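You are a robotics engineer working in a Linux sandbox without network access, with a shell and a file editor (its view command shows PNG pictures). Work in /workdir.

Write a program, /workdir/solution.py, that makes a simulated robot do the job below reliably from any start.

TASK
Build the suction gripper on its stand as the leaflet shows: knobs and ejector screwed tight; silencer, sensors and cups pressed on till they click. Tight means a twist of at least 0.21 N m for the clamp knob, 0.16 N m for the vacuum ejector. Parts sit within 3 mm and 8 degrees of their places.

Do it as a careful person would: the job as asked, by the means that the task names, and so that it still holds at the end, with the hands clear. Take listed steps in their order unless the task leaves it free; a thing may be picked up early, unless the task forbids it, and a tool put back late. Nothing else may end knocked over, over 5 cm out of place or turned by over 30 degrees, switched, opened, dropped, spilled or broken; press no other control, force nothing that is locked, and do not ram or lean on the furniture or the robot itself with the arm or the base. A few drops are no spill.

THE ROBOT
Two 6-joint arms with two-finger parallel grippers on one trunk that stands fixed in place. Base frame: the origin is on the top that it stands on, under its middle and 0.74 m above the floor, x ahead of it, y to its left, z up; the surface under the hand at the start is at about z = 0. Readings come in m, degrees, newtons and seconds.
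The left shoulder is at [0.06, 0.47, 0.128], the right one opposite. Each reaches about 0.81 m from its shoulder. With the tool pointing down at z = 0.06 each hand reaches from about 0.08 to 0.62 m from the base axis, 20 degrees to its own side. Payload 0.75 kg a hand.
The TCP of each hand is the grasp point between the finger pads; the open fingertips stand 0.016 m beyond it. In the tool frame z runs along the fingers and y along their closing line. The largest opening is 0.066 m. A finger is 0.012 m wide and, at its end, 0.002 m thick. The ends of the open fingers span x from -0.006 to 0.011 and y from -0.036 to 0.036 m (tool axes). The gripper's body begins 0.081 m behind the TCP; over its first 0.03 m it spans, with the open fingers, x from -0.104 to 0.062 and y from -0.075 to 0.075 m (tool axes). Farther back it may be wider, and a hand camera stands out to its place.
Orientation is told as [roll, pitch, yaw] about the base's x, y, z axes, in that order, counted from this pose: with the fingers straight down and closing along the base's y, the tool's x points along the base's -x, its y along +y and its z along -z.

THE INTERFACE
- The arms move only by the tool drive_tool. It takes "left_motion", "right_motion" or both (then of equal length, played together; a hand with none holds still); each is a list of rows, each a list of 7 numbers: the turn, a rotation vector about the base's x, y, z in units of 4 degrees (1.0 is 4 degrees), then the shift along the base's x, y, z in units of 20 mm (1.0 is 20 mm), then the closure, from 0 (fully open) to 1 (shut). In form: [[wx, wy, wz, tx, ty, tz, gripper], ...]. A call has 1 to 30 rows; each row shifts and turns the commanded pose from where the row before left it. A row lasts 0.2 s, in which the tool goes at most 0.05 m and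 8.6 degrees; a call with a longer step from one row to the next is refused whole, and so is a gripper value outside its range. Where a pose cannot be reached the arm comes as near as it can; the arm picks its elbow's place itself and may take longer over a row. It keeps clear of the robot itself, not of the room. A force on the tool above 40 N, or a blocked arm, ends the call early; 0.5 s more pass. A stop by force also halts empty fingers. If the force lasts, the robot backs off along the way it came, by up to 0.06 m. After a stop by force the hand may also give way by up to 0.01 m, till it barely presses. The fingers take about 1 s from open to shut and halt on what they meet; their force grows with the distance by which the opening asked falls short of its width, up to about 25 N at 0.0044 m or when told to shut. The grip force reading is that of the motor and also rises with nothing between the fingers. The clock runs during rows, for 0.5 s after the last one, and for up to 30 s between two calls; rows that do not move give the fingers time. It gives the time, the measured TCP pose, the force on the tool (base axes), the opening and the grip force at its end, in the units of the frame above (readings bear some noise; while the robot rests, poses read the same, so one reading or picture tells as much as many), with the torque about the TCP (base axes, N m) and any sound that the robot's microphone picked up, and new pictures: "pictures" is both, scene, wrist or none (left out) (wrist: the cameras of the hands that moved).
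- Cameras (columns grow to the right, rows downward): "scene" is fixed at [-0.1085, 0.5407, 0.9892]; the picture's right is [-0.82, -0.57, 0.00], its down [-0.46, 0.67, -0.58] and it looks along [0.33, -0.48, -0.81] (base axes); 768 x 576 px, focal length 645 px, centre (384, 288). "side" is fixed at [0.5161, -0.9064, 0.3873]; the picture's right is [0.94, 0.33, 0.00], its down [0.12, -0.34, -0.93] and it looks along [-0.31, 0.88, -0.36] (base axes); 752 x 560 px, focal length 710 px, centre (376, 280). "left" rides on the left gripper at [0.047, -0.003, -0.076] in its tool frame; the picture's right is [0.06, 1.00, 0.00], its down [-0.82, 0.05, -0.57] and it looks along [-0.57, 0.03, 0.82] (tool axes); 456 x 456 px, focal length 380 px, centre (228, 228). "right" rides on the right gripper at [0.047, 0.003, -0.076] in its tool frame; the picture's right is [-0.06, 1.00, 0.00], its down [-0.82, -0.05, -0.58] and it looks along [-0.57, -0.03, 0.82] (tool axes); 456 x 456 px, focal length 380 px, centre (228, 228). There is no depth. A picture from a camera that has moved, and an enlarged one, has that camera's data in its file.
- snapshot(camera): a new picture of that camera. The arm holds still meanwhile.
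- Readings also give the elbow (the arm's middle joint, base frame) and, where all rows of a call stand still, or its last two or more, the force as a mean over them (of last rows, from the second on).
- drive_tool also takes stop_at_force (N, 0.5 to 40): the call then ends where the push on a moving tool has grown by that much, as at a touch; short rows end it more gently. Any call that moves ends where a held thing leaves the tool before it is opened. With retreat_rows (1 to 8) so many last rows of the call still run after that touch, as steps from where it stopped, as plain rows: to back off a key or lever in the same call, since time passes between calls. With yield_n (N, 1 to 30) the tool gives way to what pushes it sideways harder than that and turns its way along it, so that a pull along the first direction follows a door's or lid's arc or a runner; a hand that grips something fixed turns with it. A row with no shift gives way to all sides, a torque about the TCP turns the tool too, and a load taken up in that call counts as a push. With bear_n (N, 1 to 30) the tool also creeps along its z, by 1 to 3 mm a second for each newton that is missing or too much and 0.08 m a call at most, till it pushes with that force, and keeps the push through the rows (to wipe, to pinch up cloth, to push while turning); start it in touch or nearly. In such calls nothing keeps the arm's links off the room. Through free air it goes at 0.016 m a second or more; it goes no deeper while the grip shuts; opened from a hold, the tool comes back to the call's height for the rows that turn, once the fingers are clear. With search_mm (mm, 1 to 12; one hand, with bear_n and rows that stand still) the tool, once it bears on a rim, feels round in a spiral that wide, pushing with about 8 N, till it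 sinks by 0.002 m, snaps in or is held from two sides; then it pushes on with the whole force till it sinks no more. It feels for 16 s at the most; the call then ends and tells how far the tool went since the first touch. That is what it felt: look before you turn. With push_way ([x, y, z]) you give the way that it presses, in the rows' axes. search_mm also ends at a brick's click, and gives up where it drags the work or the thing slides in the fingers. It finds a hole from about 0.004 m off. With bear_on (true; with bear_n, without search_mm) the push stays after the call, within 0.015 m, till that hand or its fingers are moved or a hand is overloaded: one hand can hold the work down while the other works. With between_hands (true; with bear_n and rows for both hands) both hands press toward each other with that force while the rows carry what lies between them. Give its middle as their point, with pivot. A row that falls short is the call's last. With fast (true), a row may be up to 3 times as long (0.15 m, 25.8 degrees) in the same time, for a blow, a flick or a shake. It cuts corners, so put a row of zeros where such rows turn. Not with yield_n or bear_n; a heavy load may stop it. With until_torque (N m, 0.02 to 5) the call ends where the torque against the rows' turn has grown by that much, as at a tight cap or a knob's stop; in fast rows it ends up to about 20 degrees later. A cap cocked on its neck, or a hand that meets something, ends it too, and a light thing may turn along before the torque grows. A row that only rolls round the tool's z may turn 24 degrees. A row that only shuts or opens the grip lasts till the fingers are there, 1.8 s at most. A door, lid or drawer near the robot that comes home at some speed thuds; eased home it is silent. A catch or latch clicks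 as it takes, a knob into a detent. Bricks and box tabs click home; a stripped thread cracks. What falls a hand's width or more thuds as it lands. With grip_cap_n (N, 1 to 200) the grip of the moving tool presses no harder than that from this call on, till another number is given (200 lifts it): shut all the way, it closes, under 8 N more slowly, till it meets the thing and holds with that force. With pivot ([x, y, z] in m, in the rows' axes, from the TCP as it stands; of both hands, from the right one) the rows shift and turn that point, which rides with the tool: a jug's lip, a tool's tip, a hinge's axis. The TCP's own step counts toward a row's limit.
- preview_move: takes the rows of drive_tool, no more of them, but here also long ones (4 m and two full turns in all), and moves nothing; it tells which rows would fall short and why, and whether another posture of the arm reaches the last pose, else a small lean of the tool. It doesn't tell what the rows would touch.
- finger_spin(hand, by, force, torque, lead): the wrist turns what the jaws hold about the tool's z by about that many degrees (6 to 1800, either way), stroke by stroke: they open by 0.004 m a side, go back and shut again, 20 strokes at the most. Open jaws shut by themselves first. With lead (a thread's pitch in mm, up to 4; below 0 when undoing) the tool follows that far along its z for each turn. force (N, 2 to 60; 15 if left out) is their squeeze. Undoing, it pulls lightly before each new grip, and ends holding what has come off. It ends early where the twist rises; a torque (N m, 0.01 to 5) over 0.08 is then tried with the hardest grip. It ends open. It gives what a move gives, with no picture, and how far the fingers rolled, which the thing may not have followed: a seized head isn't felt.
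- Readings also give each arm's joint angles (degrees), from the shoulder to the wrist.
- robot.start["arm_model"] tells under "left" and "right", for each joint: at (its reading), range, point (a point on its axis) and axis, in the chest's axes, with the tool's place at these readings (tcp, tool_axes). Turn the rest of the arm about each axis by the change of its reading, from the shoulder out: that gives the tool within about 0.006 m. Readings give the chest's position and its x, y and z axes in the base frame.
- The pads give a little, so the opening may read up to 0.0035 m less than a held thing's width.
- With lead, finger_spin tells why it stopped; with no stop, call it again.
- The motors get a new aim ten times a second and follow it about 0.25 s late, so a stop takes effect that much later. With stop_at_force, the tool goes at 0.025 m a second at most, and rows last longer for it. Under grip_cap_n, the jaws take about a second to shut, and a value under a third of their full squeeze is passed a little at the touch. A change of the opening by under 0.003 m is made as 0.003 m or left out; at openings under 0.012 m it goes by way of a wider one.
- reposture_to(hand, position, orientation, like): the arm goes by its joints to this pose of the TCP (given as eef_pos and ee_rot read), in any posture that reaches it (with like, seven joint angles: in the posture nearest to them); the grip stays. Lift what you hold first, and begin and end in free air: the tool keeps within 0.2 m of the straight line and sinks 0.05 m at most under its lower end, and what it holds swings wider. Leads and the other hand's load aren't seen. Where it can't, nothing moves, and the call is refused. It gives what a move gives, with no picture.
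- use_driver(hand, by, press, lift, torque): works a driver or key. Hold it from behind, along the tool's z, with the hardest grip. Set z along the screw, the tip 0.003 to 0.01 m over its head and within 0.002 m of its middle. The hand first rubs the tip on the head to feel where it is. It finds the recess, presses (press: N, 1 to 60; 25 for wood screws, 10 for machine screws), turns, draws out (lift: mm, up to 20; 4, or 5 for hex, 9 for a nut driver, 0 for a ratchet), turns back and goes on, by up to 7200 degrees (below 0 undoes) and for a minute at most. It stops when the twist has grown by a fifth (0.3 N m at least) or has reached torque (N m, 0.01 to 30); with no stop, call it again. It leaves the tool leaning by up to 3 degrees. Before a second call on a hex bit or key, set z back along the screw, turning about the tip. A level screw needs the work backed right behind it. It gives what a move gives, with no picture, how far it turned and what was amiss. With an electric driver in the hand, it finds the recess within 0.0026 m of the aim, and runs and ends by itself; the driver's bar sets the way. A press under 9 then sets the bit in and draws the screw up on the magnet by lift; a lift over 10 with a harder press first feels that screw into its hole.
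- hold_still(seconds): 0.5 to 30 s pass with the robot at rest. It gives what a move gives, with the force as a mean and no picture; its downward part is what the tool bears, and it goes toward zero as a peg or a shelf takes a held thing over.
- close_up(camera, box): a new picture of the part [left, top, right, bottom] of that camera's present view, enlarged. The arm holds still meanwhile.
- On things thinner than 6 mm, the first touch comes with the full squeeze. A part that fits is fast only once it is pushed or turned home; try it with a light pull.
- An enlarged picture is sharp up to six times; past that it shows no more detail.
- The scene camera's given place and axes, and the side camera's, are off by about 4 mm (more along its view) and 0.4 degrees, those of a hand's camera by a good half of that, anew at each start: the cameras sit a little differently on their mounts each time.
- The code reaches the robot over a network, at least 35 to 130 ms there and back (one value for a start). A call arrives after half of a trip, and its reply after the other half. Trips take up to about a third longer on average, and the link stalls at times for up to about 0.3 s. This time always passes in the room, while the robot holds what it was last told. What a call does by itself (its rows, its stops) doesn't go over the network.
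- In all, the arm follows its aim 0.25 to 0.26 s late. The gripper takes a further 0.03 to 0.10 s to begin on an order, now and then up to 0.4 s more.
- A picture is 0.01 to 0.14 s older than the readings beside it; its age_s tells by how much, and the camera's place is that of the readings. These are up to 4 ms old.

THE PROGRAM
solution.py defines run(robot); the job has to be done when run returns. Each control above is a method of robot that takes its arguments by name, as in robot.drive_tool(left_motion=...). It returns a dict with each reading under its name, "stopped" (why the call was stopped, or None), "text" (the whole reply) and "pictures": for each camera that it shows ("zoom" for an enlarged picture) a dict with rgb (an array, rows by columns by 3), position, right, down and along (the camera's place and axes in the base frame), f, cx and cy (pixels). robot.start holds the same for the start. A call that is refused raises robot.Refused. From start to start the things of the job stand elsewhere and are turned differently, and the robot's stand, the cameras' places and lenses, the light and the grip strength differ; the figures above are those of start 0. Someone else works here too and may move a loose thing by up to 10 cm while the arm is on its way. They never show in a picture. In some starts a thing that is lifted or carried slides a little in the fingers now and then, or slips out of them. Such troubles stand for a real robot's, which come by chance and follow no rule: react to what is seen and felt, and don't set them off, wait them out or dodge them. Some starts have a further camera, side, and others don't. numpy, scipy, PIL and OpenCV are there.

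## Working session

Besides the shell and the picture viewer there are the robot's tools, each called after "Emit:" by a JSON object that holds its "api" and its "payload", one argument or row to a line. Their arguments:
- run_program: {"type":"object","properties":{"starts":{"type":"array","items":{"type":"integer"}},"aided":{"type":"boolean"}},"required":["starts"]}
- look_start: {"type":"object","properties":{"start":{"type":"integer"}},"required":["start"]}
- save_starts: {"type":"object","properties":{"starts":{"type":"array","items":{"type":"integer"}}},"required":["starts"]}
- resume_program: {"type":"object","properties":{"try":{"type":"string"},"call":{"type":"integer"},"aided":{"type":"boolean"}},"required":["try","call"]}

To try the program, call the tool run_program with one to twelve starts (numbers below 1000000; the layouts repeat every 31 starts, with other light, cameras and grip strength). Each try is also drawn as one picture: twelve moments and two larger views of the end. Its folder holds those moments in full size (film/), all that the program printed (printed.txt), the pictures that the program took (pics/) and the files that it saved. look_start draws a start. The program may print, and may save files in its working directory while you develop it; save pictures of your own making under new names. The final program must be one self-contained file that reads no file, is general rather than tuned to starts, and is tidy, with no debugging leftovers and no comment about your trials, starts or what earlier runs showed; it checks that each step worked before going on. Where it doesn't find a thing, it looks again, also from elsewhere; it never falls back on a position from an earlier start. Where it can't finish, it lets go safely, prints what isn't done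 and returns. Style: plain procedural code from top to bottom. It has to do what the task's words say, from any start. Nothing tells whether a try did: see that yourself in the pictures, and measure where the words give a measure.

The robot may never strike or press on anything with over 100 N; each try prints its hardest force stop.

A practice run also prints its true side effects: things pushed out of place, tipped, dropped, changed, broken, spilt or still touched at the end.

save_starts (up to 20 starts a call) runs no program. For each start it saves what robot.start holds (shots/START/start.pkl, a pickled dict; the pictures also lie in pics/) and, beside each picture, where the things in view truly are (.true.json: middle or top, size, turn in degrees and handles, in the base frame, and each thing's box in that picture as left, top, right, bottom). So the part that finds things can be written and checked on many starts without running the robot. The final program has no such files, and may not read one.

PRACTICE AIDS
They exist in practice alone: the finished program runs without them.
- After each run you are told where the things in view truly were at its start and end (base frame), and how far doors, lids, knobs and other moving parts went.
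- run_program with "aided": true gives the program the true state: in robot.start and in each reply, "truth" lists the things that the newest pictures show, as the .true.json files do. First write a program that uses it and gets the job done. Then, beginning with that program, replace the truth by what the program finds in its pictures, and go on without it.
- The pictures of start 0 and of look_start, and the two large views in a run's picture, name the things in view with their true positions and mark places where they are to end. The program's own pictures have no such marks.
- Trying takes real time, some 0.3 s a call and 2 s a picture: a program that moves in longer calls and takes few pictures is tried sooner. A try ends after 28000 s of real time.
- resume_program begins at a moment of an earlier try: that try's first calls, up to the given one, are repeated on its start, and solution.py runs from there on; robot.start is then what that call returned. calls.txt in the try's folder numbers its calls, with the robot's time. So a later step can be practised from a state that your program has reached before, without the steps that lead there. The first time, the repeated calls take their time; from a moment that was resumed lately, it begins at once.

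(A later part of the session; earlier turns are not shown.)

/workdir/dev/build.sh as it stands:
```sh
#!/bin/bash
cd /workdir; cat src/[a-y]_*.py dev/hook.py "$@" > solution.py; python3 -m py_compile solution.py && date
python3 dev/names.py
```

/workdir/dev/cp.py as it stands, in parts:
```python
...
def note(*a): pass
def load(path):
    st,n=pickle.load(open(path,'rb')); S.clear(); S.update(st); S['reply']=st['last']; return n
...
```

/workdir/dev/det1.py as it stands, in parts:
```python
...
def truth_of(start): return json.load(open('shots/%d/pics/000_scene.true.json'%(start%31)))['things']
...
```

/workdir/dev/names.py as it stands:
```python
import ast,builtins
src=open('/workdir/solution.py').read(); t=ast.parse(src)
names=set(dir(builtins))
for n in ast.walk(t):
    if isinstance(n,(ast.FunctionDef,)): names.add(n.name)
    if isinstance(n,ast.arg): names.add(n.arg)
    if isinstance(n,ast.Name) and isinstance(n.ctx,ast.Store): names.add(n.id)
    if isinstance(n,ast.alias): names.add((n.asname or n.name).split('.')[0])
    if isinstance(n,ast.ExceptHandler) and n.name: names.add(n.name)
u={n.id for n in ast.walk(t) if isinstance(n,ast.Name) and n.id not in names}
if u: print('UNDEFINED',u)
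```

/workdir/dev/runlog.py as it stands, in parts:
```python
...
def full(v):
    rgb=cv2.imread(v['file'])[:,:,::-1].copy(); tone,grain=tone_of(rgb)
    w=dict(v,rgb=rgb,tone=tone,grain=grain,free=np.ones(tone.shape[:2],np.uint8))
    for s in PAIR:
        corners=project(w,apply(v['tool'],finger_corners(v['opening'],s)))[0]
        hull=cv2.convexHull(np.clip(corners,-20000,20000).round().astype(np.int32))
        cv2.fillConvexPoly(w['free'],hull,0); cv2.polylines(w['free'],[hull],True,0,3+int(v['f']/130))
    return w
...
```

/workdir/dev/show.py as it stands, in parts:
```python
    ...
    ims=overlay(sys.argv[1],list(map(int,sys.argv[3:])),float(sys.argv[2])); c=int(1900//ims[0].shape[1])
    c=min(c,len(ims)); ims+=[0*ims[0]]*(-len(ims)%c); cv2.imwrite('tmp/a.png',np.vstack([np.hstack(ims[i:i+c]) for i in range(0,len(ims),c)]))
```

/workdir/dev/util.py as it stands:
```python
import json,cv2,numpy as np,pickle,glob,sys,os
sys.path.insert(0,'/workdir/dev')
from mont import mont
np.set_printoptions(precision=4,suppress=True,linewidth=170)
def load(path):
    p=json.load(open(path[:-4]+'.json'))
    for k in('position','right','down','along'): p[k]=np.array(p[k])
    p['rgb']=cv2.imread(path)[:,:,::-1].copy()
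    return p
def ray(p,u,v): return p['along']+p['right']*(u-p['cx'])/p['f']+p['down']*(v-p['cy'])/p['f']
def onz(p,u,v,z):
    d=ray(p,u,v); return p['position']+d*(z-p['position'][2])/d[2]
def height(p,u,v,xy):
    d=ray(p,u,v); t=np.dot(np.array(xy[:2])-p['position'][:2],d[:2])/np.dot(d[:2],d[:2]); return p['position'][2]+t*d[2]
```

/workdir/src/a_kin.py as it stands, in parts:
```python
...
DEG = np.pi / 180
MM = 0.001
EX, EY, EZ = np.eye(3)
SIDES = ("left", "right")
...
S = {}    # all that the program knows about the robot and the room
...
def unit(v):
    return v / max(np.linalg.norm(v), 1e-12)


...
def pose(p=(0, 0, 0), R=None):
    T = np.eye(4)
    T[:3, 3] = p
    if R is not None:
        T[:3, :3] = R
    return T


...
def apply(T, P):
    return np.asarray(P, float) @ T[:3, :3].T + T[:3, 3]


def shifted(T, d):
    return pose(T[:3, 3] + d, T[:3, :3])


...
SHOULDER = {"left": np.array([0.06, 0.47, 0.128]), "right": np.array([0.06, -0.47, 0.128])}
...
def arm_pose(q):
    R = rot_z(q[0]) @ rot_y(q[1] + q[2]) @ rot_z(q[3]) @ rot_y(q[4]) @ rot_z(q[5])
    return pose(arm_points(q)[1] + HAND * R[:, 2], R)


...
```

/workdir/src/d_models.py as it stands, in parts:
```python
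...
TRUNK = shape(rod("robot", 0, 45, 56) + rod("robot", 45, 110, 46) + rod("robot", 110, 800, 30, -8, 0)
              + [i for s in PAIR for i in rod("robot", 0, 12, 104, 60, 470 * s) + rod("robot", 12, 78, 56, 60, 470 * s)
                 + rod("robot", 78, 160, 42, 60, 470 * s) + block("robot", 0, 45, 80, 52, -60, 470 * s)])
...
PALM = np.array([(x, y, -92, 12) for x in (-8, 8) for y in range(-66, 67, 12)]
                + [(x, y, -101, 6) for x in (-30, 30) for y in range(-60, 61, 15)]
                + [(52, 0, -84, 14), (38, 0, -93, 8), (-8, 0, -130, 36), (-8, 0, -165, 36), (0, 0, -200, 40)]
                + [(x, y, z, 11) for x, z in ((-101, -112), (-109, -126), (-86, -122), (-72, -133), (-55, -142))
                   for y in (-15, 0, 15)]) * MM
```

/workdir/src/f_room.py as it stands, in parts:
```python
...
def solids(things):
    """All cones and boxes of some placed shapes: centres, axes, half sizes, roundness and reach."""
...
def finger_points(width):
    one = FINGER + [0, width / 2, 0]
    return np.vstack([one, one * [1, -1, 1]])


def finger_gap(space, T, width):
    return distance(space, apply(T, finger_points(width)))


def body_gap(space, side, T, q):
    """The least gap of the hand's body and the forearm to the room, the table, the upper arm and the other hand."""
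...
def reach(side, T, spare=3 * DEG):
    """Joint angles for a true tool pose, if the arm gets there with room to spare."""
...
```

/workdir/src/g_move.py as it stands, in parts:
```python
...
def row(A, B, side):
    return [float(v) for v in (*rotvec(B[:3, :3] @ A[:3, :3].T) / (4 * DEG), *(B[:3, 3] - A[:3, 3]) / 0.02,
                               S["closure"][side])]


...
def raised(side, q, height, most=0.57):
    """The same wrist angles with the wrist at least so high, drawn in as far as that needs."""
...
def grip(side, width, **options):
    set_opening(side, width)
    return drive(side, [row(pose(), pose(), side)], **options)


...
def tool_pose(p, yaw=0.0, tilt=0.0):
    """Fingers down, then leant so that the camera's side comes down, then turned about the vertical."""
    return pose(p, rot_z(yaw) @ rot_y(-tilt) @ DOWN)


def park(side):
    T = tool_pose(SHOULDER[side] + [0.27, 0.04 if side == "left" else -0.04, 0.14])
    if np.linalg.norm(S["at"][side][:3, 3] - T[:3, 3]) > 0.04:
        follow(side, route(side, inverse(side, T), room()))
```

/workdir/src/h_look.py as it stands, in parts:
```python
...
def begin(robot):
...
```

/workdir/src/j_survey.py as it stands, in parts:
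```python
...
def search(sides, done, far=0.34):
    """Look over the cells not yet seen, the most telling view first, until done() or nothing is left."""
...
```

```bash
cd /workdir; cat > dev/exp8.py <<'E'
def run(robot):
  try:
    begin(robot)
    for side in SIDES: park(side)
    rng=np.random.default_rng(int(abs(robot.start['left_eef_pos'][0])*1e6)); out=[]; t0=time.time()
    space=solids([(TRUNK,pose())])
    while len(out)<900:
        side=SIDES[rng.integers(2)]
        if rng.random()<0.6:
            a=rng.uniform(-2.2,2.2); p=SHOULDER[side]+rng.uniform(0.1,0.3)*np.array([np.cos(a),np.sin(a),0])
        else:
            a=rng.uniform(-2.0,2.0); p=rng.uniform(0.06,0.22)*np.array([np.cos(a),np.sin(a),0])
        p[2]=rng.choice([0.015,0.015,0.03,0.06,0.1,0.2])
        T=tool_pose(p,rng.uniform(-np.pi,np.pi),rng.choice([0,0,0,15,30,45,60,-15,-30,-45,-60,90,-90])*DEG/rng.choice([1,1,2]))
        q=reach(side,T)
        if q is None: continue
        g=body_gap(space,side,T,q)
        if g<-0.005 or finger_gap(space,T,0.04)<0: continue
        here=S['q'][side]; up=raised(side,q,0.22); qs=[here+s*(up-here) for s in np.linspace(0,1,7)]+[up+s*(q-up) for s in (.33,.66,1)]
        Ts=[arm_pose(v) for v in qs]
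        r=robot.preview_move(**{side+'_motion':[row(A,B,side) for A,B in zip(Ts,Ts[1:])]})
        out.append((side,q,g,r['text']))
    _pk.dump(out,open('prev.pkl','wb')); note(time.time()-t0)
  except Exception: note(_tb.format_exc()); _pk.dump(out,open('prev.pkl','wb'))
E
bash dev/build.sh dev/exp8.py
```

```text
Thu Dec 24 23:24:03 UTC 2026
```

Emit:
{"api": "run_program", "payload": {
  "starts": [0,1]
}}

```text
start 0: the program ran to its end; ended at 47 s after 902 calls; force stops 0; side effects: none; picture: runs/013_start0/film.png
truly, at the start (base frame, m): tool spine middle [0.195, 0.279, 0.023], turned 37.0 degrees; cross arm middle [0.438, 0.339, 0.025], turned -171.0 degrees; stem spring middle [0.388, 0.004, 0.013], turned 2.0 degrees; stem spring middle [0.369, -0.13, 0.008], turned 49.0 degrees; cross arm middle [0.234, 0.439, 0.025], turned 118.0 degrees; stem spring middle [0.266, -0.211, 0.027], turned -41.0 degrees; stem spring middle [0.418, -0.19, 0.013], turned 138.0 degrees; clamp knob middle [0.374, 0.234, 0.01], turned -102.0 degrees; pan sensor middle [0.065, -0.161, 0.008], turned 8.0 degrees; suction cup middle [0.436, -0.275, 0.012], turned 170.0 degrees; suction cup middle [0.385, -0.44, 0.012], turned 175.0 degrees; clamp knob middle [0.105, 0.101, 0.01], turned -151.0 degrees; pan sensor middle [0.143, -0.024, 0.008], turned -164.0 degrees; suction cup middle [0.126, -0.357, 0.012], turned -39.0 degrees; suction cup middle [0.285, -0.145, 0.013], turned 123.0 degrees; vacuum ejector middle [0.232, -0.436, 0.014], turned -125.0 degrees
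truly, at the end (base frame, m): tool spine middle [0.195, 0.279, 0.023], turned 37.0 degrees; cross arm middle [0.438, 0.339, 0.025], turned -171.0 degrees; stem spring middle [0.388, 0.004, 0.013], turned 2.0 degrees; stem spring middle [0.369, -0.13, 0.008], turned 49.0 degrees; cross arm middle [0.234, 0.439, 0.025], turned 118.0 degrees; stem spring middle [0.266, -0.211, 0.027], turned -41.0 degrees; stem spring middle [0.418, -0.19, 0.013], turned 138.0 degrees; clamp knob middle [0.374, 0.234, 0.01], turned -102.0 degrees; pan sensor middle [0.065, -0.161, 0.008], turned 8.0 degrees; suction cup middle [0.436, -0.275, 0.012], turned 170.0 degrees; suction cup middle [0.385, -0.44, 0.012], turned 175.0 degrees; clamp knob middle [0.105, 0.101, 0.01], turned -151.0 degrees; pan sensor middle [0.143, -0.024, 0.008], turned -164.0 degrees; suction cup middle [0.126, -0.357, 0.012], turned -39.0 degrees; suction cup middle [0.285, -0.145, 0.013], turned 123.0 degrees; vacuum ejector middle [0.232, -0.436, 0.014], turned -125.0 degrees

start 1: the program ran to its end; ended at 41 s after 902 calls; force stops 0; side effects: none; picture: runs/013_start1/film.png
truly, at the start (base frame, m): tool spine middle [0.089, 0.173, 0.023], turned -112.0 degrees; cross arm middle [0.395, 0.141, 0.025], turned 56.0 degrees; stem spring middle [0.267, -0.187, 0.013], turned -131.0 degrees; stem spring middle [0.377, -0.208, 0.013], turned -179.0 degrees; cross arm middle [0.232, 0.324, 0.025], turned -2.0 degrees; stem spring middle [0.316, -0.309, 0.027], turned 126.0 degrees; stem spring middle [0.319, -0.489, 0.013], turned 55.0 degrees; clamp knob middle [0.25, 0.128, 0.01], turned -150.0 degrees; pan sensor middle [0.312, -0.203, 0.008], turned -22.0 degrees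; suction cup middle [0.27, -0.082, 0.024], turned -98.0 degrees; suction cup middle [0.36, -0.08, 0.024], turned -27.0 degrees; clamp knob middle [0.296, 0.254, 0.01], turned 83.0 degrees; pan sensor middle [0.535, -0.447, 0.008], turned -26.0 degrees; suction cup middle [0.446, -0.395, 0.012], turned -2.0 degrees; suction cup middle [0.509, -0.31, 0.012], turned 165.0 degrees; vacuum ejector middle [0.178, -0.32, 0.014], turned -137.0 degrees
truly, at the end (base frame, m): tool spine middle [0.089, 0.173, 0.023], turned -112.0 degrees; cross arm middle [0.395, 0.141, 0.025], turned 56.0 degrees; stem spring middle [0.267, -0.187, 0.013], turned -131.0 degrees; stem spring middle [0.377, -0.208, 0.013], turned -179.0 degrees; cross arm middle [0.232, 0.324, 0.025], turned -2.0 degrees; stem spring middle [0.316, -0.309, 0.027], turned 126.0 degrees; stem spring middle [0.319, -0.489, 0.013], turned 55.0 degrees; clamp knob middle [0.25, 0.128, 0.01], turned -150.0 degrees; pan sensor middle [0.312, -0.203, 0.008], turned -22.0 degrees; suction cup middle [0.27, -0.082, 0.024], turned -98.0 degrees; suction cup middle [0.36, -0.08, 0.024], turned -27.0 degrees; clamp knob middle [0.296, 0.254, 0.01], turned 83.0 degrees; pan sensor middle [0.535, -0.447, 0.008], turned -26.0 degrees; suction cup middle [0.446, -0.395, 0.012], turned -2.0 degrees; suction cup middle [0.509, -0.31, 0.012], turned 165.0 degrees; vacuum ejector middle [0.178, -0.32, 0.014], turned -137.0 degrees
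```

```bash
cd /workdir; cat runs/013_start0/notes.txt; cat > dev/t2.py <<'E'
from runlog import *
import re,collections
D=[d for s in (0,1) for d in pickle.load(open('runs/013_start%d/prev.pkl'%s,'rb'))]
c=collections.Counter(re.sub(r'[0-9.-]+','N',d[3])[:230] for d in D)
for k,v in c.most_common(8): print(v,repr(k))
print([d[3] for d in D if 'body' in d[3]][:3])
E
python3 dev/t2.py
```

```text
   2    5.8 198.032
1565 'every row is in reach'
71 "left hand would fall short: row N (row N: the arm would meet the robot's body; short by N m and N degrees; no clear posture reaches the last pose from here; it does with the tool turned by [N, N, N] degrees about the base axes)"
58 "right hand would fall short: row N (row N: the arm would meet the robot's body; short by N m and N degrees; no clear posture reaches the last pose from here; it does with the tool turned by [N, N, N] degrees about the base axes)"
49 "left hand would fall short: row N (row N: the arm would meet the robot's body; short by N m and N degrees; no clear posture reaches the last pose from here)"
46 "right hand would fall short: row N (row N: the arm would meet the robot's body; short by N m and N degrees; no clear posture reaches the last pose from here)"
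3 "left hand would fall short: row N (row N: the arm would meet the robot's body; short by N m and N degrees; another posture of the arm reaches the last pose)"
1 "right hand would fall short: row N, N (row N: the arm would meet the robot's body; short by N m and N degrees; no clear posture reaches the last pose from here)"
1 "left hand would fall short: row N, N (row N: the arm would meet the robot's body; short by N m and N degrees; no clear posture reaches the last pose from here)"
["right hand would fall short: row 9 (row 9: the arm would meet the robot's body; short by 0.017 m and 0.0 degrees; no clear posture reaches the last pose from here; it does with the tool turned by [10.0, 3.0, -10.0] degrees about the base axes)", "right hand would fall short: row 9 (row 9: the arm would meet the robot's body; short by 0.037 m and 1.0 degrees; no clear posture reaches the last pose from here; it does with the tool turned by [24.0, 18.0, 0.0] degrees about the base axes)", "right hand would fall short: row 9 (row 9: the arm would meet the robot's body; short by 0.044 m and 1.0 degrees; no clear posture reaches the last pose from here)"]
```

```bash
cd /workdir; cat > dev/t2.py <<'E'
from runlog import *
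import re,collections
import matplotlib; matplotlib.use('Agg'); import matplotlib.pyplot as plt
D=[d for s in (0,1) for d in pickle.load(open('runs/013_start%d/prev.pkl'%s,'rb'))]
rows=[]
for side,q,g,t in D:
    T=arm_pose(q); p=T[:3,3]; P=p+SHOULDER[side]
    m=re.search(r'short by ([0-9.]+) m',t); bad='body' in t
    rows.append((np.hypot(*p[:2]),np.hypot(*P[:2]),P[2],g,bad,float(m.group(1)) if m else 0,*q/DEG,side=='left',*P[:2]))
R=np.array(rows); bad=R[:,4]>0
fig,ax=plt.subplots(2,3,figsize=(18,11)); near=R[:,0]<0.301
for a,(m,i,j,n) in zip(ax.ravel(),[(near,0,2,'r,z'),(near,0,3,'r,gap'),(near,8,10,'q3,q5'),(~near,1,3,'r0,gap'),(near,7,8,'q2,q3'),(near|~near,13,14,'x,y')]):
    jit=np.random.rand(len(R))*0.008*(j==2)
    a.scatter(R[m&~bad,i],(R[:,j]+jit)[m&~bad],s=6,c='g'); a.scatter(R[m&bad,i],(R[:,j]+jit)[m&bad],s=10,c='r'); a.set_title(n)
plt.tight_layout(); plt.savefig('tmp/a.png',dpi=75)
E
python3 dev/t2.py
```

```text
Traceback (most recent call last):
  File "/workdir/dev/t2.py", line 3, in <module>
    import matplotlib; matplotlib.use('Agg'); import matplotlib.pyplot as plt
    ^^^^^^^^^^^^^^^^^
ModuleNotFoundError: No module named 'matplotlib'
```

View /workdir/tmp/a.png

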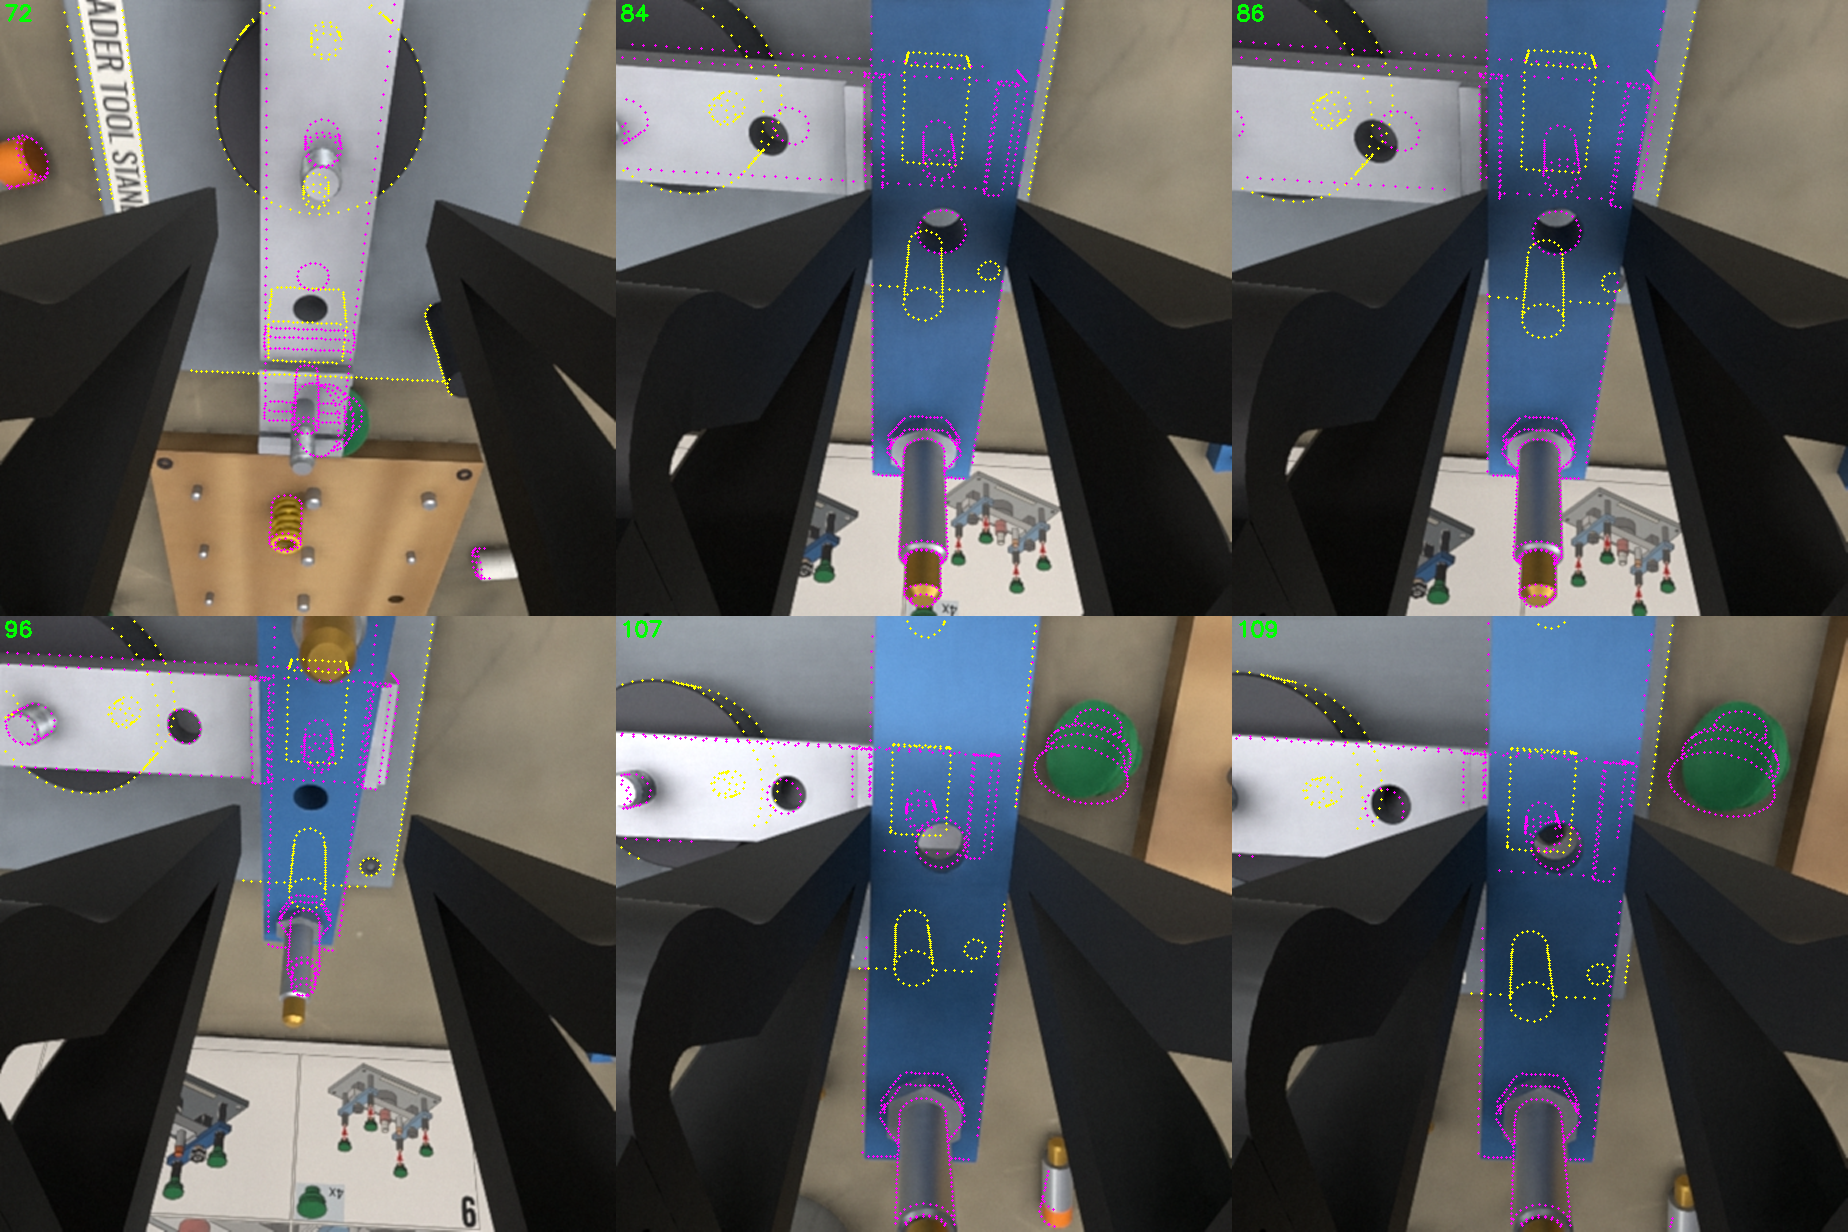

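```bash
cd /workdir; cat > dev/t2.py <<'E'
from runlog import *
import re,collections
D=[d for s in (0,1) for d in pickle.load(open('runs/013_start%d/prev.pkl'%s,'rb'))]
rows=[]
for side,q,g,t in D:
    T=arm_pose(q); p=T[:3,3]; P=p+SHOULDER[side]
    m=re.search(r'short by ([0-9.]+) m',t); bad='body' in t
    rows.append((np.hypot(*p[:2]),np.hypot(*P[:2]),P[2],g,bad,float(m.group(1)) if m else 0,*q/DEG,side=='left',*P[:2]))
R=np.array(rows); bad=R[:,4]>0; near=R[:,0]<0.301
def tab(m,i,bins,name):
    print(name,' '.join('%.3f:%d/%d'%(a,(bad&m&(R[:,i]>=a)&(R[:,i]<b)).sum(),(m&(R[:,i]>=a)&(R[:,i]<b)).sum()) for a,b in zip(bins,bins[1:])))
tab(near,0,np.arange(.1,.31,.02),'r'); tab(near,3,np.r_[np.arange(-.005,.03,.005),1],'gap'); tab(near,2,[0,.02,.04,.07,.11,.3],'z')
tab(~near,1,np.arange(.06,.23,.02),'r0'); tab(~near,3,np.r_[np.arange(-.005,.03,.005),1],'gap'); tab(~near,2,[0,.02,.04,.07,.11,.3],'z')
# which hand point / body column explains the refusals best?
def best(m,centre):
    Ts=np.array([shifted(arm_pose(d[1]),SHOULDER[d[0]]) for d,k in zip(D,m) if k]); C=np.array([centre(d[0]) for d,k in zip(D,m) if k]); b=bad[m]
    from scipy.optimize import differential_evolution as de
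    def f(x,ret=False):
        g=[]
        for k in range(3):
            P=Ts[:,:3,:3]@x[4*k:4*k+3]+Ts[:,:3,3]-C; Q=Ts[:,:3,:3]@(x[4*k:4*k+3]*[1,-1,1])+Ts[:,:3,3]-C
            for P in (P,Q): g.append(np.hypot(np.hypot(P[:,0],P[:,1]),np.maximum(P[:,2]-x[12],0))-x[4*k+3])
        g=np.min(g,0)
        if ret: return g
        return np.logaddexp(0,np.where(b,g,-g)/.003).sum()
    r=de(f,[(-.13,.1),(0,.08),(-.22,.02),(0.02,.2)]*3+[(0,.5)],seed=1,maxiter=250,popsize=12,tol=1e-4)
    g=f(r.x,True); print(r.fun,r.x.round(3),'missed',(b&(g>0)).sum(),'worst',np.sort(g[b])[-5:].round(3),'false',(~b&(g<0)).sum(),'of',b.sum())
best(near,lambda s:SHOULDER[s]*[1,1,0]); best(~near,lambda s:np.zeros(3))
E
time python3 dev/t2.py
```

```text
r 0.100:29/65 0.120:59/112 0.140:68/138 0.160:40/148 0.180:13/138 0.200:10/142 0.220:5/158 0.240:2/151 0.260:1/177 0.280:0/173
gap -0.005:18/36 0.000:18/20 0.005:17/23 0.010:16/61 0.015:26/46 0.020:20/57 0.025:112/1161
z 0.000:95/424 0.020:60/214 0.040:56/235 0.070:15/266 0.110:1/265
r0 0.060:0/15 0.080:2/34 0.100:4/55 0.120:0/77 0.140:1/55 0.160:0/76 0.180:0/40 0.200:0/44
gap -0.005:3/25 0.000:4/31 0.005:0/16 0.010:0/28 0.015:0/25 0.020:0/34 0.025:0/237
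z 0.000:4/109 0.020:0/57 0.040:3/78 0.070:0/75 0.110:0/77
147.64334943352804 [-0.003  0.026 -0.104  0.178 -0.129  0.022 -0.111  0.103  0.003  0.037 -0.029  0.143  0.018] missed 29 worst [0.012 0.015 0.017 0.017 0.045] false 29 of 227
12.795877810475815 [ 0.03   0.08  -0.077  0.055 -0.012  0.052 -0.001  0.057  0.067  0.028  0.004  0.02   0.042] missed 4 worst [-0.002  0.001  0.003  0.004  0.01 ] false 1 of 7
real	0m30.708s
user	0m31.537s
sys	0m0.032s
```

```bash
cd /workdir; cat > dev/t3.py <<'E'
from runlog import *
import re
from scipy.optimize import minimize
D=[d for s in (0,1) for d in pickle.load(open('runs/013_start%d/prev.pkl'%s,'rb'))]
D=[d for d in D if np.hypot(*arm_pose(d[1])[:2,3])<0.301]
b=np.array(['body' in d[3] for d in D]); Ts=np.array([arm_pose(d[1]) for d in D]); Q=np.array([d[1] for d in D])
def gaps(x,n):
    g=[]
    for k in range(n):
        h=x[7*k:7*k+7]
        for s in (1,-1):
            P=Ts[:,:3,:3]@(h[:3]*[1,s,1])+Ts[:,:3,3]-[h[4],0,h[5]]
            g.append(np.linalg.norm(P,axis=1)-h[3])
    return np.array(g)
def f(x,n,w=.003):
    g=-np.logaddexp.reduce(-gaps(x,n)/.001,0)*.001
    return np.logaddexp(0,np.where(b,g,-g)/w).sum()
rng=np.random.default_rng(0); x=np.zeros(0)
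for n in range(1,6):
    best=None
    for t in range(12):
        x0=np.r_[x,rng.uniform(-.1,.06),rng.uniform(0,.07),rng.uniform(-.2,0),rng.uniform(.1,.18),0,rng.uniform(-.12,0.05),0]
        r=minimize(f,x0,args=(n,),method='L-BFGS-B',options=dict(maxiter=80))
        if best is None or r.fun<best.fun: best=r
    x=best.x; g=gaps(x,n).min(0)
    print(n,round(best.fun,1),'missed',(b&(g>0)).sum(),'worst',np.sort(g[b])[-5:].round(3),'false',(~b&(g<0)).sum(),'false at 10mm',(~b&(g<0.01)).sum()); print(x.reshape(-1,7)[:,:6].round(3))
E
time python3 dev/t3.py
```

```text
1 261.8 missed 38 worst [0.03  0.03  0.034 0.034 0.063] false 34 false at 10mm 94
[[-0.004  0.018 -0.073  0.179 -0.002 -0.108]]
2 159.3 missed 32 worst [0.016 0.017 0.017 0.019 0.019] false 31 false at 10mm 86
[[ 0.002  0.036 -0.038  0.147  0.002 -0.107]
 [-0.014 -0.    -0.132  0.195 -0.011 -0.1  ]]
3 149.5 missed 28 worst [0.013 0.014 0.019 0.019 0.022] false 29 false at 10mm 90
[[ 0.003  0.035 -0.04   0.148  0.002 -0.107]
 [-0.013  0.    -0.13   0.189 -0.019 -0.091]
 [-0.089  0.03  -0.144  0.092  0.033 -0.068]]
4 111.1 missed 25 worst [0.009 0.009 0.012 0.013 0.024] false 24 false at 10mm 86
[[ 0.006  0.044 -0.008  0.13  -0.    -0.119]
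 [-0.032 -0.    -0.13   0.16  -0.059 -0.041]
 [-0.099  0.037 -0.144  0.087  0.027 -0.073]
 [ 0.002  0.033 -0.084  0.146  0.017 -0.082]]
5 111.0 missed 25 worst [0.009 0.009 0.012 0.013 0.024] false 24 false at 10mm 86
[[ 0.006  0.044 -0.008  0.13  -0.    -0.119]
 [-0.032  0.    -0.131  0.16  -0.06  -0.04 ]
 [-0.121  0.03  -0.093  0.101  0.03  -0.145]
 [ 0.002  0.033 -0.084  0.146  0.017 -0.082]
 [-0.033  0.038 -0.177  0.133  0.    -0.12 ]]
real	1m16.992s
user	2m30.786s
sys	0m0.068s
```

```bash
cd /workdir; cat > dev/t4.py <<'E'
from det1 import *
out=[]
for k in range(31):
    for t in truth_of(k):
        p=np.array(t['centre']); r=min(np.linalg.norm((p-SHOULDER[s])[:2]) for s in SIDES)
        if r<0.2: out.append((round(r,3),k,t['name'],p.round(3).tolist(),int(t['tilt'])))
for o in sorted(out): print(*o)
D=[d for s in (0,1) for d in pickle.load(open('runs/013_start%d/prev.pkl'%s,'rb'))]
for side,q,g,t in sorted(D,key=lambda d:np.hypot(*arm_pose(d[1])[:2,3])):
    T=arm_pose(q); r=np.hypot(*T[:2,3]); u=unit(T[:3,3]*[1,1,0]); v=np.cross(EZ,u)
    if T[2,3]<-0.1 and r<0.15: print('r %.3f'%r,'z along out/side',(T[:3,2]@u).round(2),(T[:3,2]@v).round(2),'y.out',abs(T[:3,1]@u).round(2),'x.out',(T[:3,0]@u).round(2),'q3 %d'%(q[2]/DEG),'BAD '+t.split('short by ')[1][:5] if 'body' in t else 'ok')
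E
python3 dev/t4.py
```

```text
0.118 12 stem spring [0.177, -0.457, 0.013] 0
0.13 5 suction cup [0.186, -0.437, 0.012] 0
0.131 0 suction cup [0.126, -0.357, 0.012] 0
0.131 2 stem spring [0.191, -0.465, 0.013] 0
0.132 12 stem spring [0.166, -0.392, 0.013] 0
0.135 13 stem spring [0.171, -0.394, 0.013] 0
0.136 9 stem spring [0.177, -0.401, 0.013] 0
0.136 30 vacuum ejector [0.182, -0.409, 0.014] 90
0.138 17 suction cup [0.148, -0.364, 0.012] 0
0.143 17 tool spine [0.203, 0.48, 0.023] 0
0.149 11 suction cup [0.179, -0.381, 0.012] 0
0.149 24 suction cup [0.196, -0.408, 0.012] 180
0.15 27 cross arm [0.07, 0.32, 0.025] 0
0.154 23 suction cup [0.214, -0.467, 0.013] 59
0.155 14 tool spine [0.215, 0.481, 0.023] 0
0.155 17 clamp knob [0.133, 0.333, 0.01] 0
0.155 29 pan sensor [0.214, -0.453, 0.008] 90
0.156 9 pan sensor [0.118, -0.325, 0.008] 90
0.156 17 stem spring [0.132, -0.332, 0.008] 90
0.16 18 stem spring [0.16, -0.345, 0.013] 0
0.16 27 clamp knob [0.22, 0.47, 0.01] 0
0.16 28 suction cup [0.204, -0.401, 0.012] 0
0.161 4 suction cup [0.157, -0.342, 0.012] 0
0.162 24 tool spine [0.113, 0.317, 0.023] 0
0.163 3 cross arm [0.179, 0.358, 0.025] 0
0.163 26 tool spine [0.2, 0.386, 0.023] 0
0.164 25 clamp knob [0.062, 0.306, 0.01] 0
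0.164 29 suction cup [0.194, -0.375, 0.012] 0
0.166 13 tool spine [0.226, 0.475, 0.023] 0
0.167 25 suction cup [0.143, -0.325, 0.012] 0
0.168 12 suction cup [0.165, -0.339, 0.012] 0
0.171 27 pan sensor [0.109, -0.306, 0.008] 90
0.171 27 stem spring [0.156, -0.329, 0.013] 0
0.174 17 pan sensor [0.046, -0.297, 0.008] 90
0.175 0 vacuum ejector [0.232, -0.436, 0.014] 90
0.175 8 tool spine [0.167, 0.331, 0.023] 0
0.177 0 cross arm [0.234, 0.439, 0.025] 0
0.177 25 stem spring [0.191, -0.351, 0.013] 0
0.178 9 tool spine [0.123, 0.304, 0.023] 0
0.18 8 stem spring [0.183, -0.338, 0.013] 0
0.182 16 stem spring [0.204, -0.359, 0.013] 0
0.183 20 cross arm [0.226, 0.548, 0.025] 0
0.184 19 cross arm [0.113, 0.294, 0.025] 0
0.186 29 tool spine [0.231, 0.396, 0.023] 0
0.19 22 suction cup [0.218, -0.364, 0.012] 0
0.191 1 vacuum ejector [0.178, -0.32, 0.014] 90
0.192 21 pan sensor [0.066, -0.278, 0.008] 90
0.193 21 tool spine [0.206, 0.344, 0.023] 0
0.197 17 clamp knob [0.102, 0.278, 0.01] 0
0.197 22 clamp knob [0.199, 0.33, 0.01] 0
0.198 5 clamp knob [0.181, 0.313, 0.01] 0
0.199 18 pan sensor [0.132, -0.284, 0.008] 90
r 0.125 z along out/side 0.0 0.0 y.out 0.38 x.out -0.92 q3 162 BAD 0.029
r 0.126 z along out/side -0.38 -0.04 y.out 0.11 x.out -0.92 q3 149 ok
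r 0.128 z along out/side -0.0 0.0 y.out 0.74 x.out 0.67 q3 161 BAD 0.053
r 0.128 z along out/side 0.0 -0.0 y.out 0.61 x.out -0.79 q3 161 BAD 0.048
r 0.130 z along out/side 0.0 0.0 y.out 0.68 x.out -0.73 q3 161 BAD 0.052
r 0.130 z along out/side -0.0 -0.0 y.out 0.27 x.out -0.96 q3 161 BAD 0.032
r 0.133 z along out/side -0.48 -0.52 y.out 0.73 x.out 0.48 q3 142 BAD 0.059
r 0.133 z along out/side -0.07 -0.11 y.out 0.83 x.out -0.56 q3 158 BAD 0.051
r 0.133 z along out/side -0.53 -0.47 y.out 0.66 x.out 0.53 q3 140 BAD 0.064
r 0.133 z along out/side 0.0 -0.0 y.out 0.01 x.out -1.0 q3 160 ok
r 0.134 z along out/side -0.0 -0.0 y.out 0.86 x.out 0.51 q3 160 BAD 0.047
r 0.134 z along out/side -0.48 0.14 y.out 0.28 x.out -0.83 q3 144 ok
r 0.135 z along out/side -0.1 -0.49 y.out 0.98 x.out 0.18 q3 154 BAD 0.05 
r 0.136 z along out/side -0.2 -0.46 y.out 0.91 x.out 0.35 q3 151 BAD 0.051
r 0.136 z along out/side -0.0 -0.0 y.out 0.2 x.out -0.98 q3 160 BAD 0.005
r 0.136 z along out/side -0.25 -0.29 y.out 0.77 x.out 0.59 q3 151 BAD 0.048
r 0.136 z along out/side 0.09 0.09 y.out 0.72 x.out 0.68 q3 163 BAD 0.047
r 0.137 z along out/side -0.1 -0.49 y.out 0.98 x.out -0.17 q3 153 BAD 0.058
r 0.139 z along out/side -0.14 -0.22 y.out 0.85 x.out -0.5 q3 154 BAD 0.049
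r 0.139 z along out/side -0.48 0.52 y.out 0.74 x.out -0.48 q3 140 BAD 0.03 
r 0.139 z along out/side -0.26 -0.02 y.out 0.08 x.out -0.96 q3 151 ok
r 0.140 z along out/side 0.0 0.0 y.out 1.0 x.out -0.03 q3 159 BAD 0.051
r 0.140 z along out/side -0.24 0.11 y.out 0.41 x.out 0.88 q3 151 ok
r 0.140 z along out/side 0.13 -0.7 y.out 0.98 x.out -0.13 q3 156 BAD 0.065
r 0.140 z along out/side -0.34 0.18 y.out 0.46 x.out -0.82 q3 148 BAD 0.012
r 0.140 z along out/side -0.5 0.05 y.out 0.09 x.out -0.86 q3 143 ok
r 0.141 z along out/side -0.15 0.69 y.out 0.98 x.out 0.15 q3 148 BAD 0.063
r 0.141 z along out/side -0.47 0.17 y.out 0.35 x.out -0.81 q3 143 ok
r 0.141 z along out/side -0.19 -0.46 y.out 0.93 x.out -0.32 q3 150 BAD 0.06 
r 0.142 z along out/side 0.34 0.18 y.out 0.47 x.out -0.82 q3 170 BAD 0.052
r 0.142 z along out/side -0.22 -0.13 y.out 0.51 x.out -0.83 q3 151 ok
r 0.142 z along out/side 0.11 -0.24 y.out 0.91 x.out -0.39 q3 162 BAD 0.051
r 0.142 z along out/side -0.31 -0.4 y.out 0.79 x.out -0.53 q3 147 BAD 0.019
r 0.143 z along out/side 0.11 -0.37 y.out 0.96 x.out -0.26 q3 160 BAD 0.052
r 0.143 z along out/side -0.03 0.71 y.out 1.0 x.out 0.03 q3 151 BAD 0.042
r 0.143 z along out/side -0.71 -0.04 y.out 0.05 x.out -0.71 q3 135 ok
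r 0.144 z along out/side 0.41 0.29 y.out 0.57 x.out -0.71 q3 171 BAD 0.056
r 0.144 z along out/side -0.13 -0.22 y.out 0.86 x.out -0.49 q3 154 BAD 0.044
r 0.144 z along out/side -0.57 0.65 y.out 0.75 x.out 0.33 q3 134 BAD 0.027
r 0.147 z along out/side -0.0 0.0 y.out 0.2 x.out -0.98 q3 158 ok
r 0.148 z along out/side -0.0 0.0 y.out 0.96 x.out 0.27 q3 158 BAD 0.042
r 0.148 z along out/side -0.03 -0.13 y.out 0.98 x.out 0.21 q3 157 BAD 0.04 
r 0.150 z along out/side -0.63 0.6 y.out 0.69 x.out 0.36 q3 131 ok
r 0.150 z along out/side 0.29 -0.41 y.out 0.81 x.out -0.51 q3 165 BAD 0.063
```

```bash
cd /workdir; cat > dev/exp8.py <<'E'
def run(robot):
  try:
    begin(robot)
    for side in SIDES: park(side)
    rng=np.random.default_rng(int(abs(robot.start['left_eef_pos'][0])*1e6)); out=[]; t0=time.time()
    for width in (0.066,0.045,0.028):
     for side in SIDES: grip(side,width)
     for _ in range(260):
      while True:
        side=SIDES[rng.integers(2)]
        a=rng.uniform(-0.3,1.8)*(1 if side=='right' else -1); p=SHOULDER[side]+rng.uniform(0.11,0.2)*np.array([np.cos(a),np.sin(a),0])
        p[2]=0.005
        T=tool_pose(p,rng.uniform(-np.pi,np.pi),rng.choice([0,0,0,15,30,45,60,-15,-30,-45,-60])*DEG)
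        q=reach(side,T); up=reach(side,shifted(T,0.12*EZ))
        if q is not None and up is not None and abs(q-up).max()<1: break
      here=S['q'][side]; Ts=[arm_pose(here+s*(up-here)) for s in np.linspace(0,1,7)]+[arm_pose(q)]
      r=robot.preview_move(**{side+'_motion':[row(A,B,side) for A,B in zip(Ts,Ts[1:])]})
      out.append((side,q,width,r['text']))
    _pk.dump(out,open('prev.pkl','wb')); note(time.time()-t0)
  except Exception: note(_tb.format_exc()); _pk.dump(out,open('prev.pkl','wb'))
E
bash dev/build.sh dev/exp8.py
```

```text
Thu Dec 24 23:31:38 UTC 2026
```

Emit:
{"api": "run_program", "payload": {
  "starts": [12]
}}

```text
start 12: the program ran to its end; ended at 63 s after 788 calls; force stops 0; side effects: none; picture: runs/014_start12/film.png
truly, at the start (base frame, m): tool spine middle [0.123, 0.277, 0.023], turned -42.0 degrees; cross arm middle [0.418, 0.16, 0.025], turned -109.0 degrees; stem spring middle [0.177, -0.457, 0.013], turned 130.0 degrees; stem spring middle [0.206, -0.193, 0.013], turned 135.0 degrees; cross arm middle [0.43, 0.388, 0.025], turned -168.0 degrees; stem spring middle [0.445, -0.329, 0.013], turned 130.0 degrees; stem spring middle [0.166, -0.392, 0.013], turned 146.0 degrees; clamp knob middle [0.195, 0.104, 0.01], turned 102.0 degrees; pan sensor middle [0.312, -0.19, 0.008], turned -131.0 degrees; suction cup middle [0.284, -0.294, 0.026], turned 94.0 degrees; suction cup middle [0.359, -0.071, 0.024], turned 89.0 degrees; clamp knob middle [0.456, 0.266, 0.01], turned 86.0 degrees; pan sensor middle [0.485, -0.318, 0.008], turned 119.0 degrees; suction cup middle [0.165, -0.339, 0.012], turned 98.0 degrees; suction cup middle [0.206, -0.277, 0.012], turned -49.0 degrees; vacuum ejector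 middle [0.351, -0.257, 0.028], turned -15.0 degrees
truly, at the end (base frame, m): tool spine middle [0.123, 0.277, 0.023], turned -42.0 degrees; cross arm middle [0.418, 0.16, 0.025], turned -109.0 degrees; stem spring middle [0.177, -0.457, 0.013], turned 130.0 degrees; stem spring middle [0.206, -0.193, 0.013], turned 135.0 degrees; cross arm middle [0.43, 0.388, 0.025], turned -168.0 degrees; stem spring middle [0.445, -0.329, 0.013], turned 130.0 degrees; stem spring middle [0.166, -0.392, 0.013], turned 146.0 degrees; clamp knob middle [0.195, 0.104, 0.01], turned 102.0 degrees; pan sensor middle [0.312, -0.19, 0.008], turned -131.0 degrees; suction cup middle [0.284, -0.294, 0.026], turned 94.0 degrees; suction cup middle [0.359, -0.071, 0.024], turned 89.0 degrees; clamp knob middle [0.456, 0.266, 0.01], turned 86.0 degrees; pan sensor middle [0.485, -0.318, 0.008], turned 119.0 degrees; suction cup middle [0.165, -0.339, 0.012], turned 98.0 degrees; suction cup middle [0.206, -0.277, 0.012], turned -49.0 degrees; vacuum ejector middle [0.351, -0.257, 0.028], turned -15.0 degrees
```

```bash
cd /workdir; cat > dev/t3.py <<'E'
from runlog import *
import re
from scipy.optimize import least_squares
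D=pickle.load(open('runs/014_start12/prev.pkl','rb'))
for w in (0.066,0.045,0.028): print(w,np.mean(['body' in d[3] for d in D if d[2]==w]))
D=[d for d in D if 'in reach' in d[3] or ('row 7 (row 7' in d[3] and 'body' in d[3])]
b=np.array(['body' in d[3] for d in D]); print(len(D),b.sum())
Ts=np.array([shifted(arm_pose(d[1]),EZ*(0.128+(float(re.search(r'short by ([0-9.]+)',d[3]).group(1)) if k else 0))) for d,k in zip(D,b)]); W=np.array([d[2] for d in D])
def gaps(x,n):
    g=[]
    for k in range(n):
        h=x[3+5*k:8+5*k]
        for s in (1,-1):
            loc=np.c_[np.full(len(W),h[0]),s*(h[1]+h[4]*(W-0.045)/2),np.full(len(W),h[2])]
            P=np.einsum('nij,nj->ni',Ts[:,:3,:3],loc)+Ts[:,:3,3]-[x[0],0,x[1]]
            g.append(np.hypot(np.maximum(np.hypot(P[:,0],P[:,1])-x[2],0),P[:,2])-h[3])
    return np.array(g)
def f(x,n):
    g=gaps(x,n).min(0); return np.where(b,g,np.minimum(g,0))/MM
rng=np.random.default_rng(0); x=np.array([0,0.01,0.02])
for n in range(1,6):
    best=None
    for t in range(25):
        x0=np.r_[x,rng.uniform(-.1,.06),rng.uniform(0,.07),rng.uniform(-.16,0.01),rng.uniform(.08,.16),rng.uniform(0,1)]
        r=least_squares(f,x0,args=(n,),loss='soft_l1',f_scale=2,max_nfev=60,x_scale=np.r_[[.01]*3,[.01,.01,.01,.01,.3]*n])
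        if best is None or r.cost<best.cost: best=r
    x=best.x; e=f(x,n)
    print(n,round(best.cost,1),'bad resid',np.percentile(e[b],[0,2,10,50,90,98,100]).round(1),'ok viol',np.sort(e[~b])[:4].round(1),x[:3].round(3)); print(x[3:].reshape(-1,5).round(3))
E
time python3 dev/t3.py
```

```text
0.066 0.6884615384615385
0.045 0.6576923076923077
0.028 0.6576923076923077
768 509
1 5433.3 bad resid [-20.5 -16.9 -10.2   0.2  11.7  20.3  28.1] ok viol [-18.2 -15.9  -9.4  -8.9] [0.    0.048 0.059]
[[-0.001  0.011 -0.035  0.1    0.789]]
2 3541.9 bad resid [-16.6 -11.5  -7.    0.2   7.5  19.9  34.8] ok viol [-16.9  -9.6  -6.3  -5.4] [0.001 0.071 0.1  ]
[[ 0.002  0.016 -0.004  0.033  1.152]
 [-0.001  0.022 -0.065  0.055  0.569]]
3 2973.1 bad resid [-17.3 -10.3  -6.    0.3   6.4  15.4  32.8] ok viol [-15.7 -10.   -6.5  -5.4] [0.001 0.071 0.103]
[[ 0.004  0.019  0.004  0.025  1.138]
 [-0.     0.023 -0.062  0.052  0.635]
 [-0.063  0.04  -0.012  0.007 -0.281]]
4 2593.8 bad resid [-13.9 -10.7  -5.4   0.1   5.7  13.9  32.6] ok viol [-21.5 -11.7  -5.   -5. ] [0.001 0.075 0.109]
[[ 0.004  0.018  0.007  0.018  1.054]
 [ 0.     0.023 -0.047  0.037  1.099]
 [-0.058  0.05  -0.014  0.007  0.4  ]
 [-0.002  0.02  -0.11   0.064 -0.129]]
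5 2024.9 bad resid [-11.6  -7.1  -4.5  -0.2   5.5   9.7  24.2] ok viol [0. 0. 0. 0.] [-0.002  0.088  0.169]
[[ 0.003  0.011  0.004  0.006 -0.115]
 [-0.004  0.019 -0.03   0.008 -6.112]
 [-0.034  0.08   0.01   0.003 -5.126]
 [-0.014  0.015 -0.067  0.012  0.706]
 [-0.016  0.285  0.462 -0.416 -0.09 ]]
real	0m30.090s
user	0m59.062s
sys	0m0.089s
```

```bash
cd /workdir; cat > dev/t3.py <<'E'
from runlog import *
import re
from scipy.optimize import least_squares
D=pickle.load(open('runs/014_start12/prev.pkl','rb'))
D=[d for d in D if 'in reach' in d[3] or ('row 7 (row 7' in d[3] and 'body' in d[3])]
b=np.array(['body' in d[3] for d in D])
Ts=np.array([shifted(arm_pose(d[1]),EZ*(0.128+(float(re.search(r'short by ([0-9.]+)',d[3]).group(1)) if k else 0))) for d,k in zip(D,b)]); W=np.array([d[2] for d in D])
F=np.array([apply(T,finger_points(w)) for T,w in zip(Ts,W)]); Pm=np.array([apply(T,PALM[:,:3]) for T in Ts])
def sd(P,x,kind):
    if kind=='cone':
        r=np.hypot(P[...,0]-x[4],P[...,1]); a=np.array([x[0],0]); c=np.array([x[1],x[2]]); d=c-a
        t=np.clip(((r-a[0])*d[0]+P[...,2]*d[1])/(d@d),0,1); side=np.hypot(r-a[0]-t*d[0],P[...,2]-t*d[1])*np.sign((r-a[0])*d[1]-P[...,2]*d[0])
        return np.where((P[...,2]>x[2]),np.hypot(np.maximum(r-x[1],0),P[...,2]-x[2]),np.maximum(side,P[...,2]-x[2]))
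    o=np.stack([P[...,0]-x[0],abs(P[...,1])-x[1],P[...,2]-x[2]],-1); return np.linalg.norm(np.maximum(o,0),axis=-1)+np.minimum(o.max(-1),0)
for kind in ('cone','box'):
  def gaps(x): return np.minimum(sd(F,x,kind).min(1)-x[3],(sd(Pm,x,kind)-PALM[:,3]).min(1)-x[5])
  def f(x): g=gaps(x); return np.where(b,g,np.minimum(g,0))/MM
  for x0 in ([.1,.1,.075,.01,0,.01],[.1,.06,.075,.02,0,.02]):
    r=least_squares(f,x0,loss='soft_l1',f_scale=2,x_scale=.01); e=f(r.x)
    print(kind,round(r.cost),r.x.round(4),np.percentile(e[b],[0,2,10,50,90,98,100]).round(1),np.sort(e[~b])[:4].round(1))
  az=np.abs(np.arctan2(Ts[:,1,3],Ts[:,0,3]))/DEG
  print([(a,np.median(e[b&(az>=a)&(az<a+10)]).round(1)) for a in range(0,100,10)])
E
time python3 dev/t3.py
```

```text
cone 657 [-5.1989  0.1651  0.0852  0.0004  0.0116 -0.0104] [-3.6 -1.  -0.8 -0.4  2.2 11.3 28.1] [0. 0. 0. 0.]
cone 656 [-9.4724  0.1643  0.0849  0.0006  0.013  -0.0104] [-3.6 -0.9 -0.8 -0.4  2.3 11.4 28.2] [-0.  0.  0.  0.]
[(0, np.float64(-0.3)), (10, np.float64(-0.5)), (20, np.float64(-0.3)), (30, np.float64(-0.5)), (40, np.float64(-0.4)), (50, np.float64(-0.5)), (60, np.float64(-0.4)), (70, np.float64(-0.3)), (80, np.float64(0.1)), (90, np.float64(-0.3))]
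box 3889 [ 0.1884  0.1808  0.1665 -0.0833 -0.     -0.0824] [-22.6 -12.2  -6.7   0.4   9.   17.5  30.5] [-16.2 -14.9 -14.7 -12.8]
box 3889 [ 0.1441  0.1365  0.1222 -0.039  -0.     -0.0381] [-22.6 -12.2  -6.7   0.4   9.   17.5  30.5] [-16.3 -14.9 -14.7 -12.8]
[(0, np.float64(1.7)), (10, np.float64(0.6)), (20, np.float64(-1.3)), (30, np.float64(-2.9)), (40, np.float64(-3.9)), (50, np.float64(-4.2)), (60, np.float64(-1.6)), (70, np.float64(0.8)), (80, np.float64(3.6)), (90, np.float64(5.8))]
real	0m12.360s
user	0m10.947s
sys	0m1.603s
```

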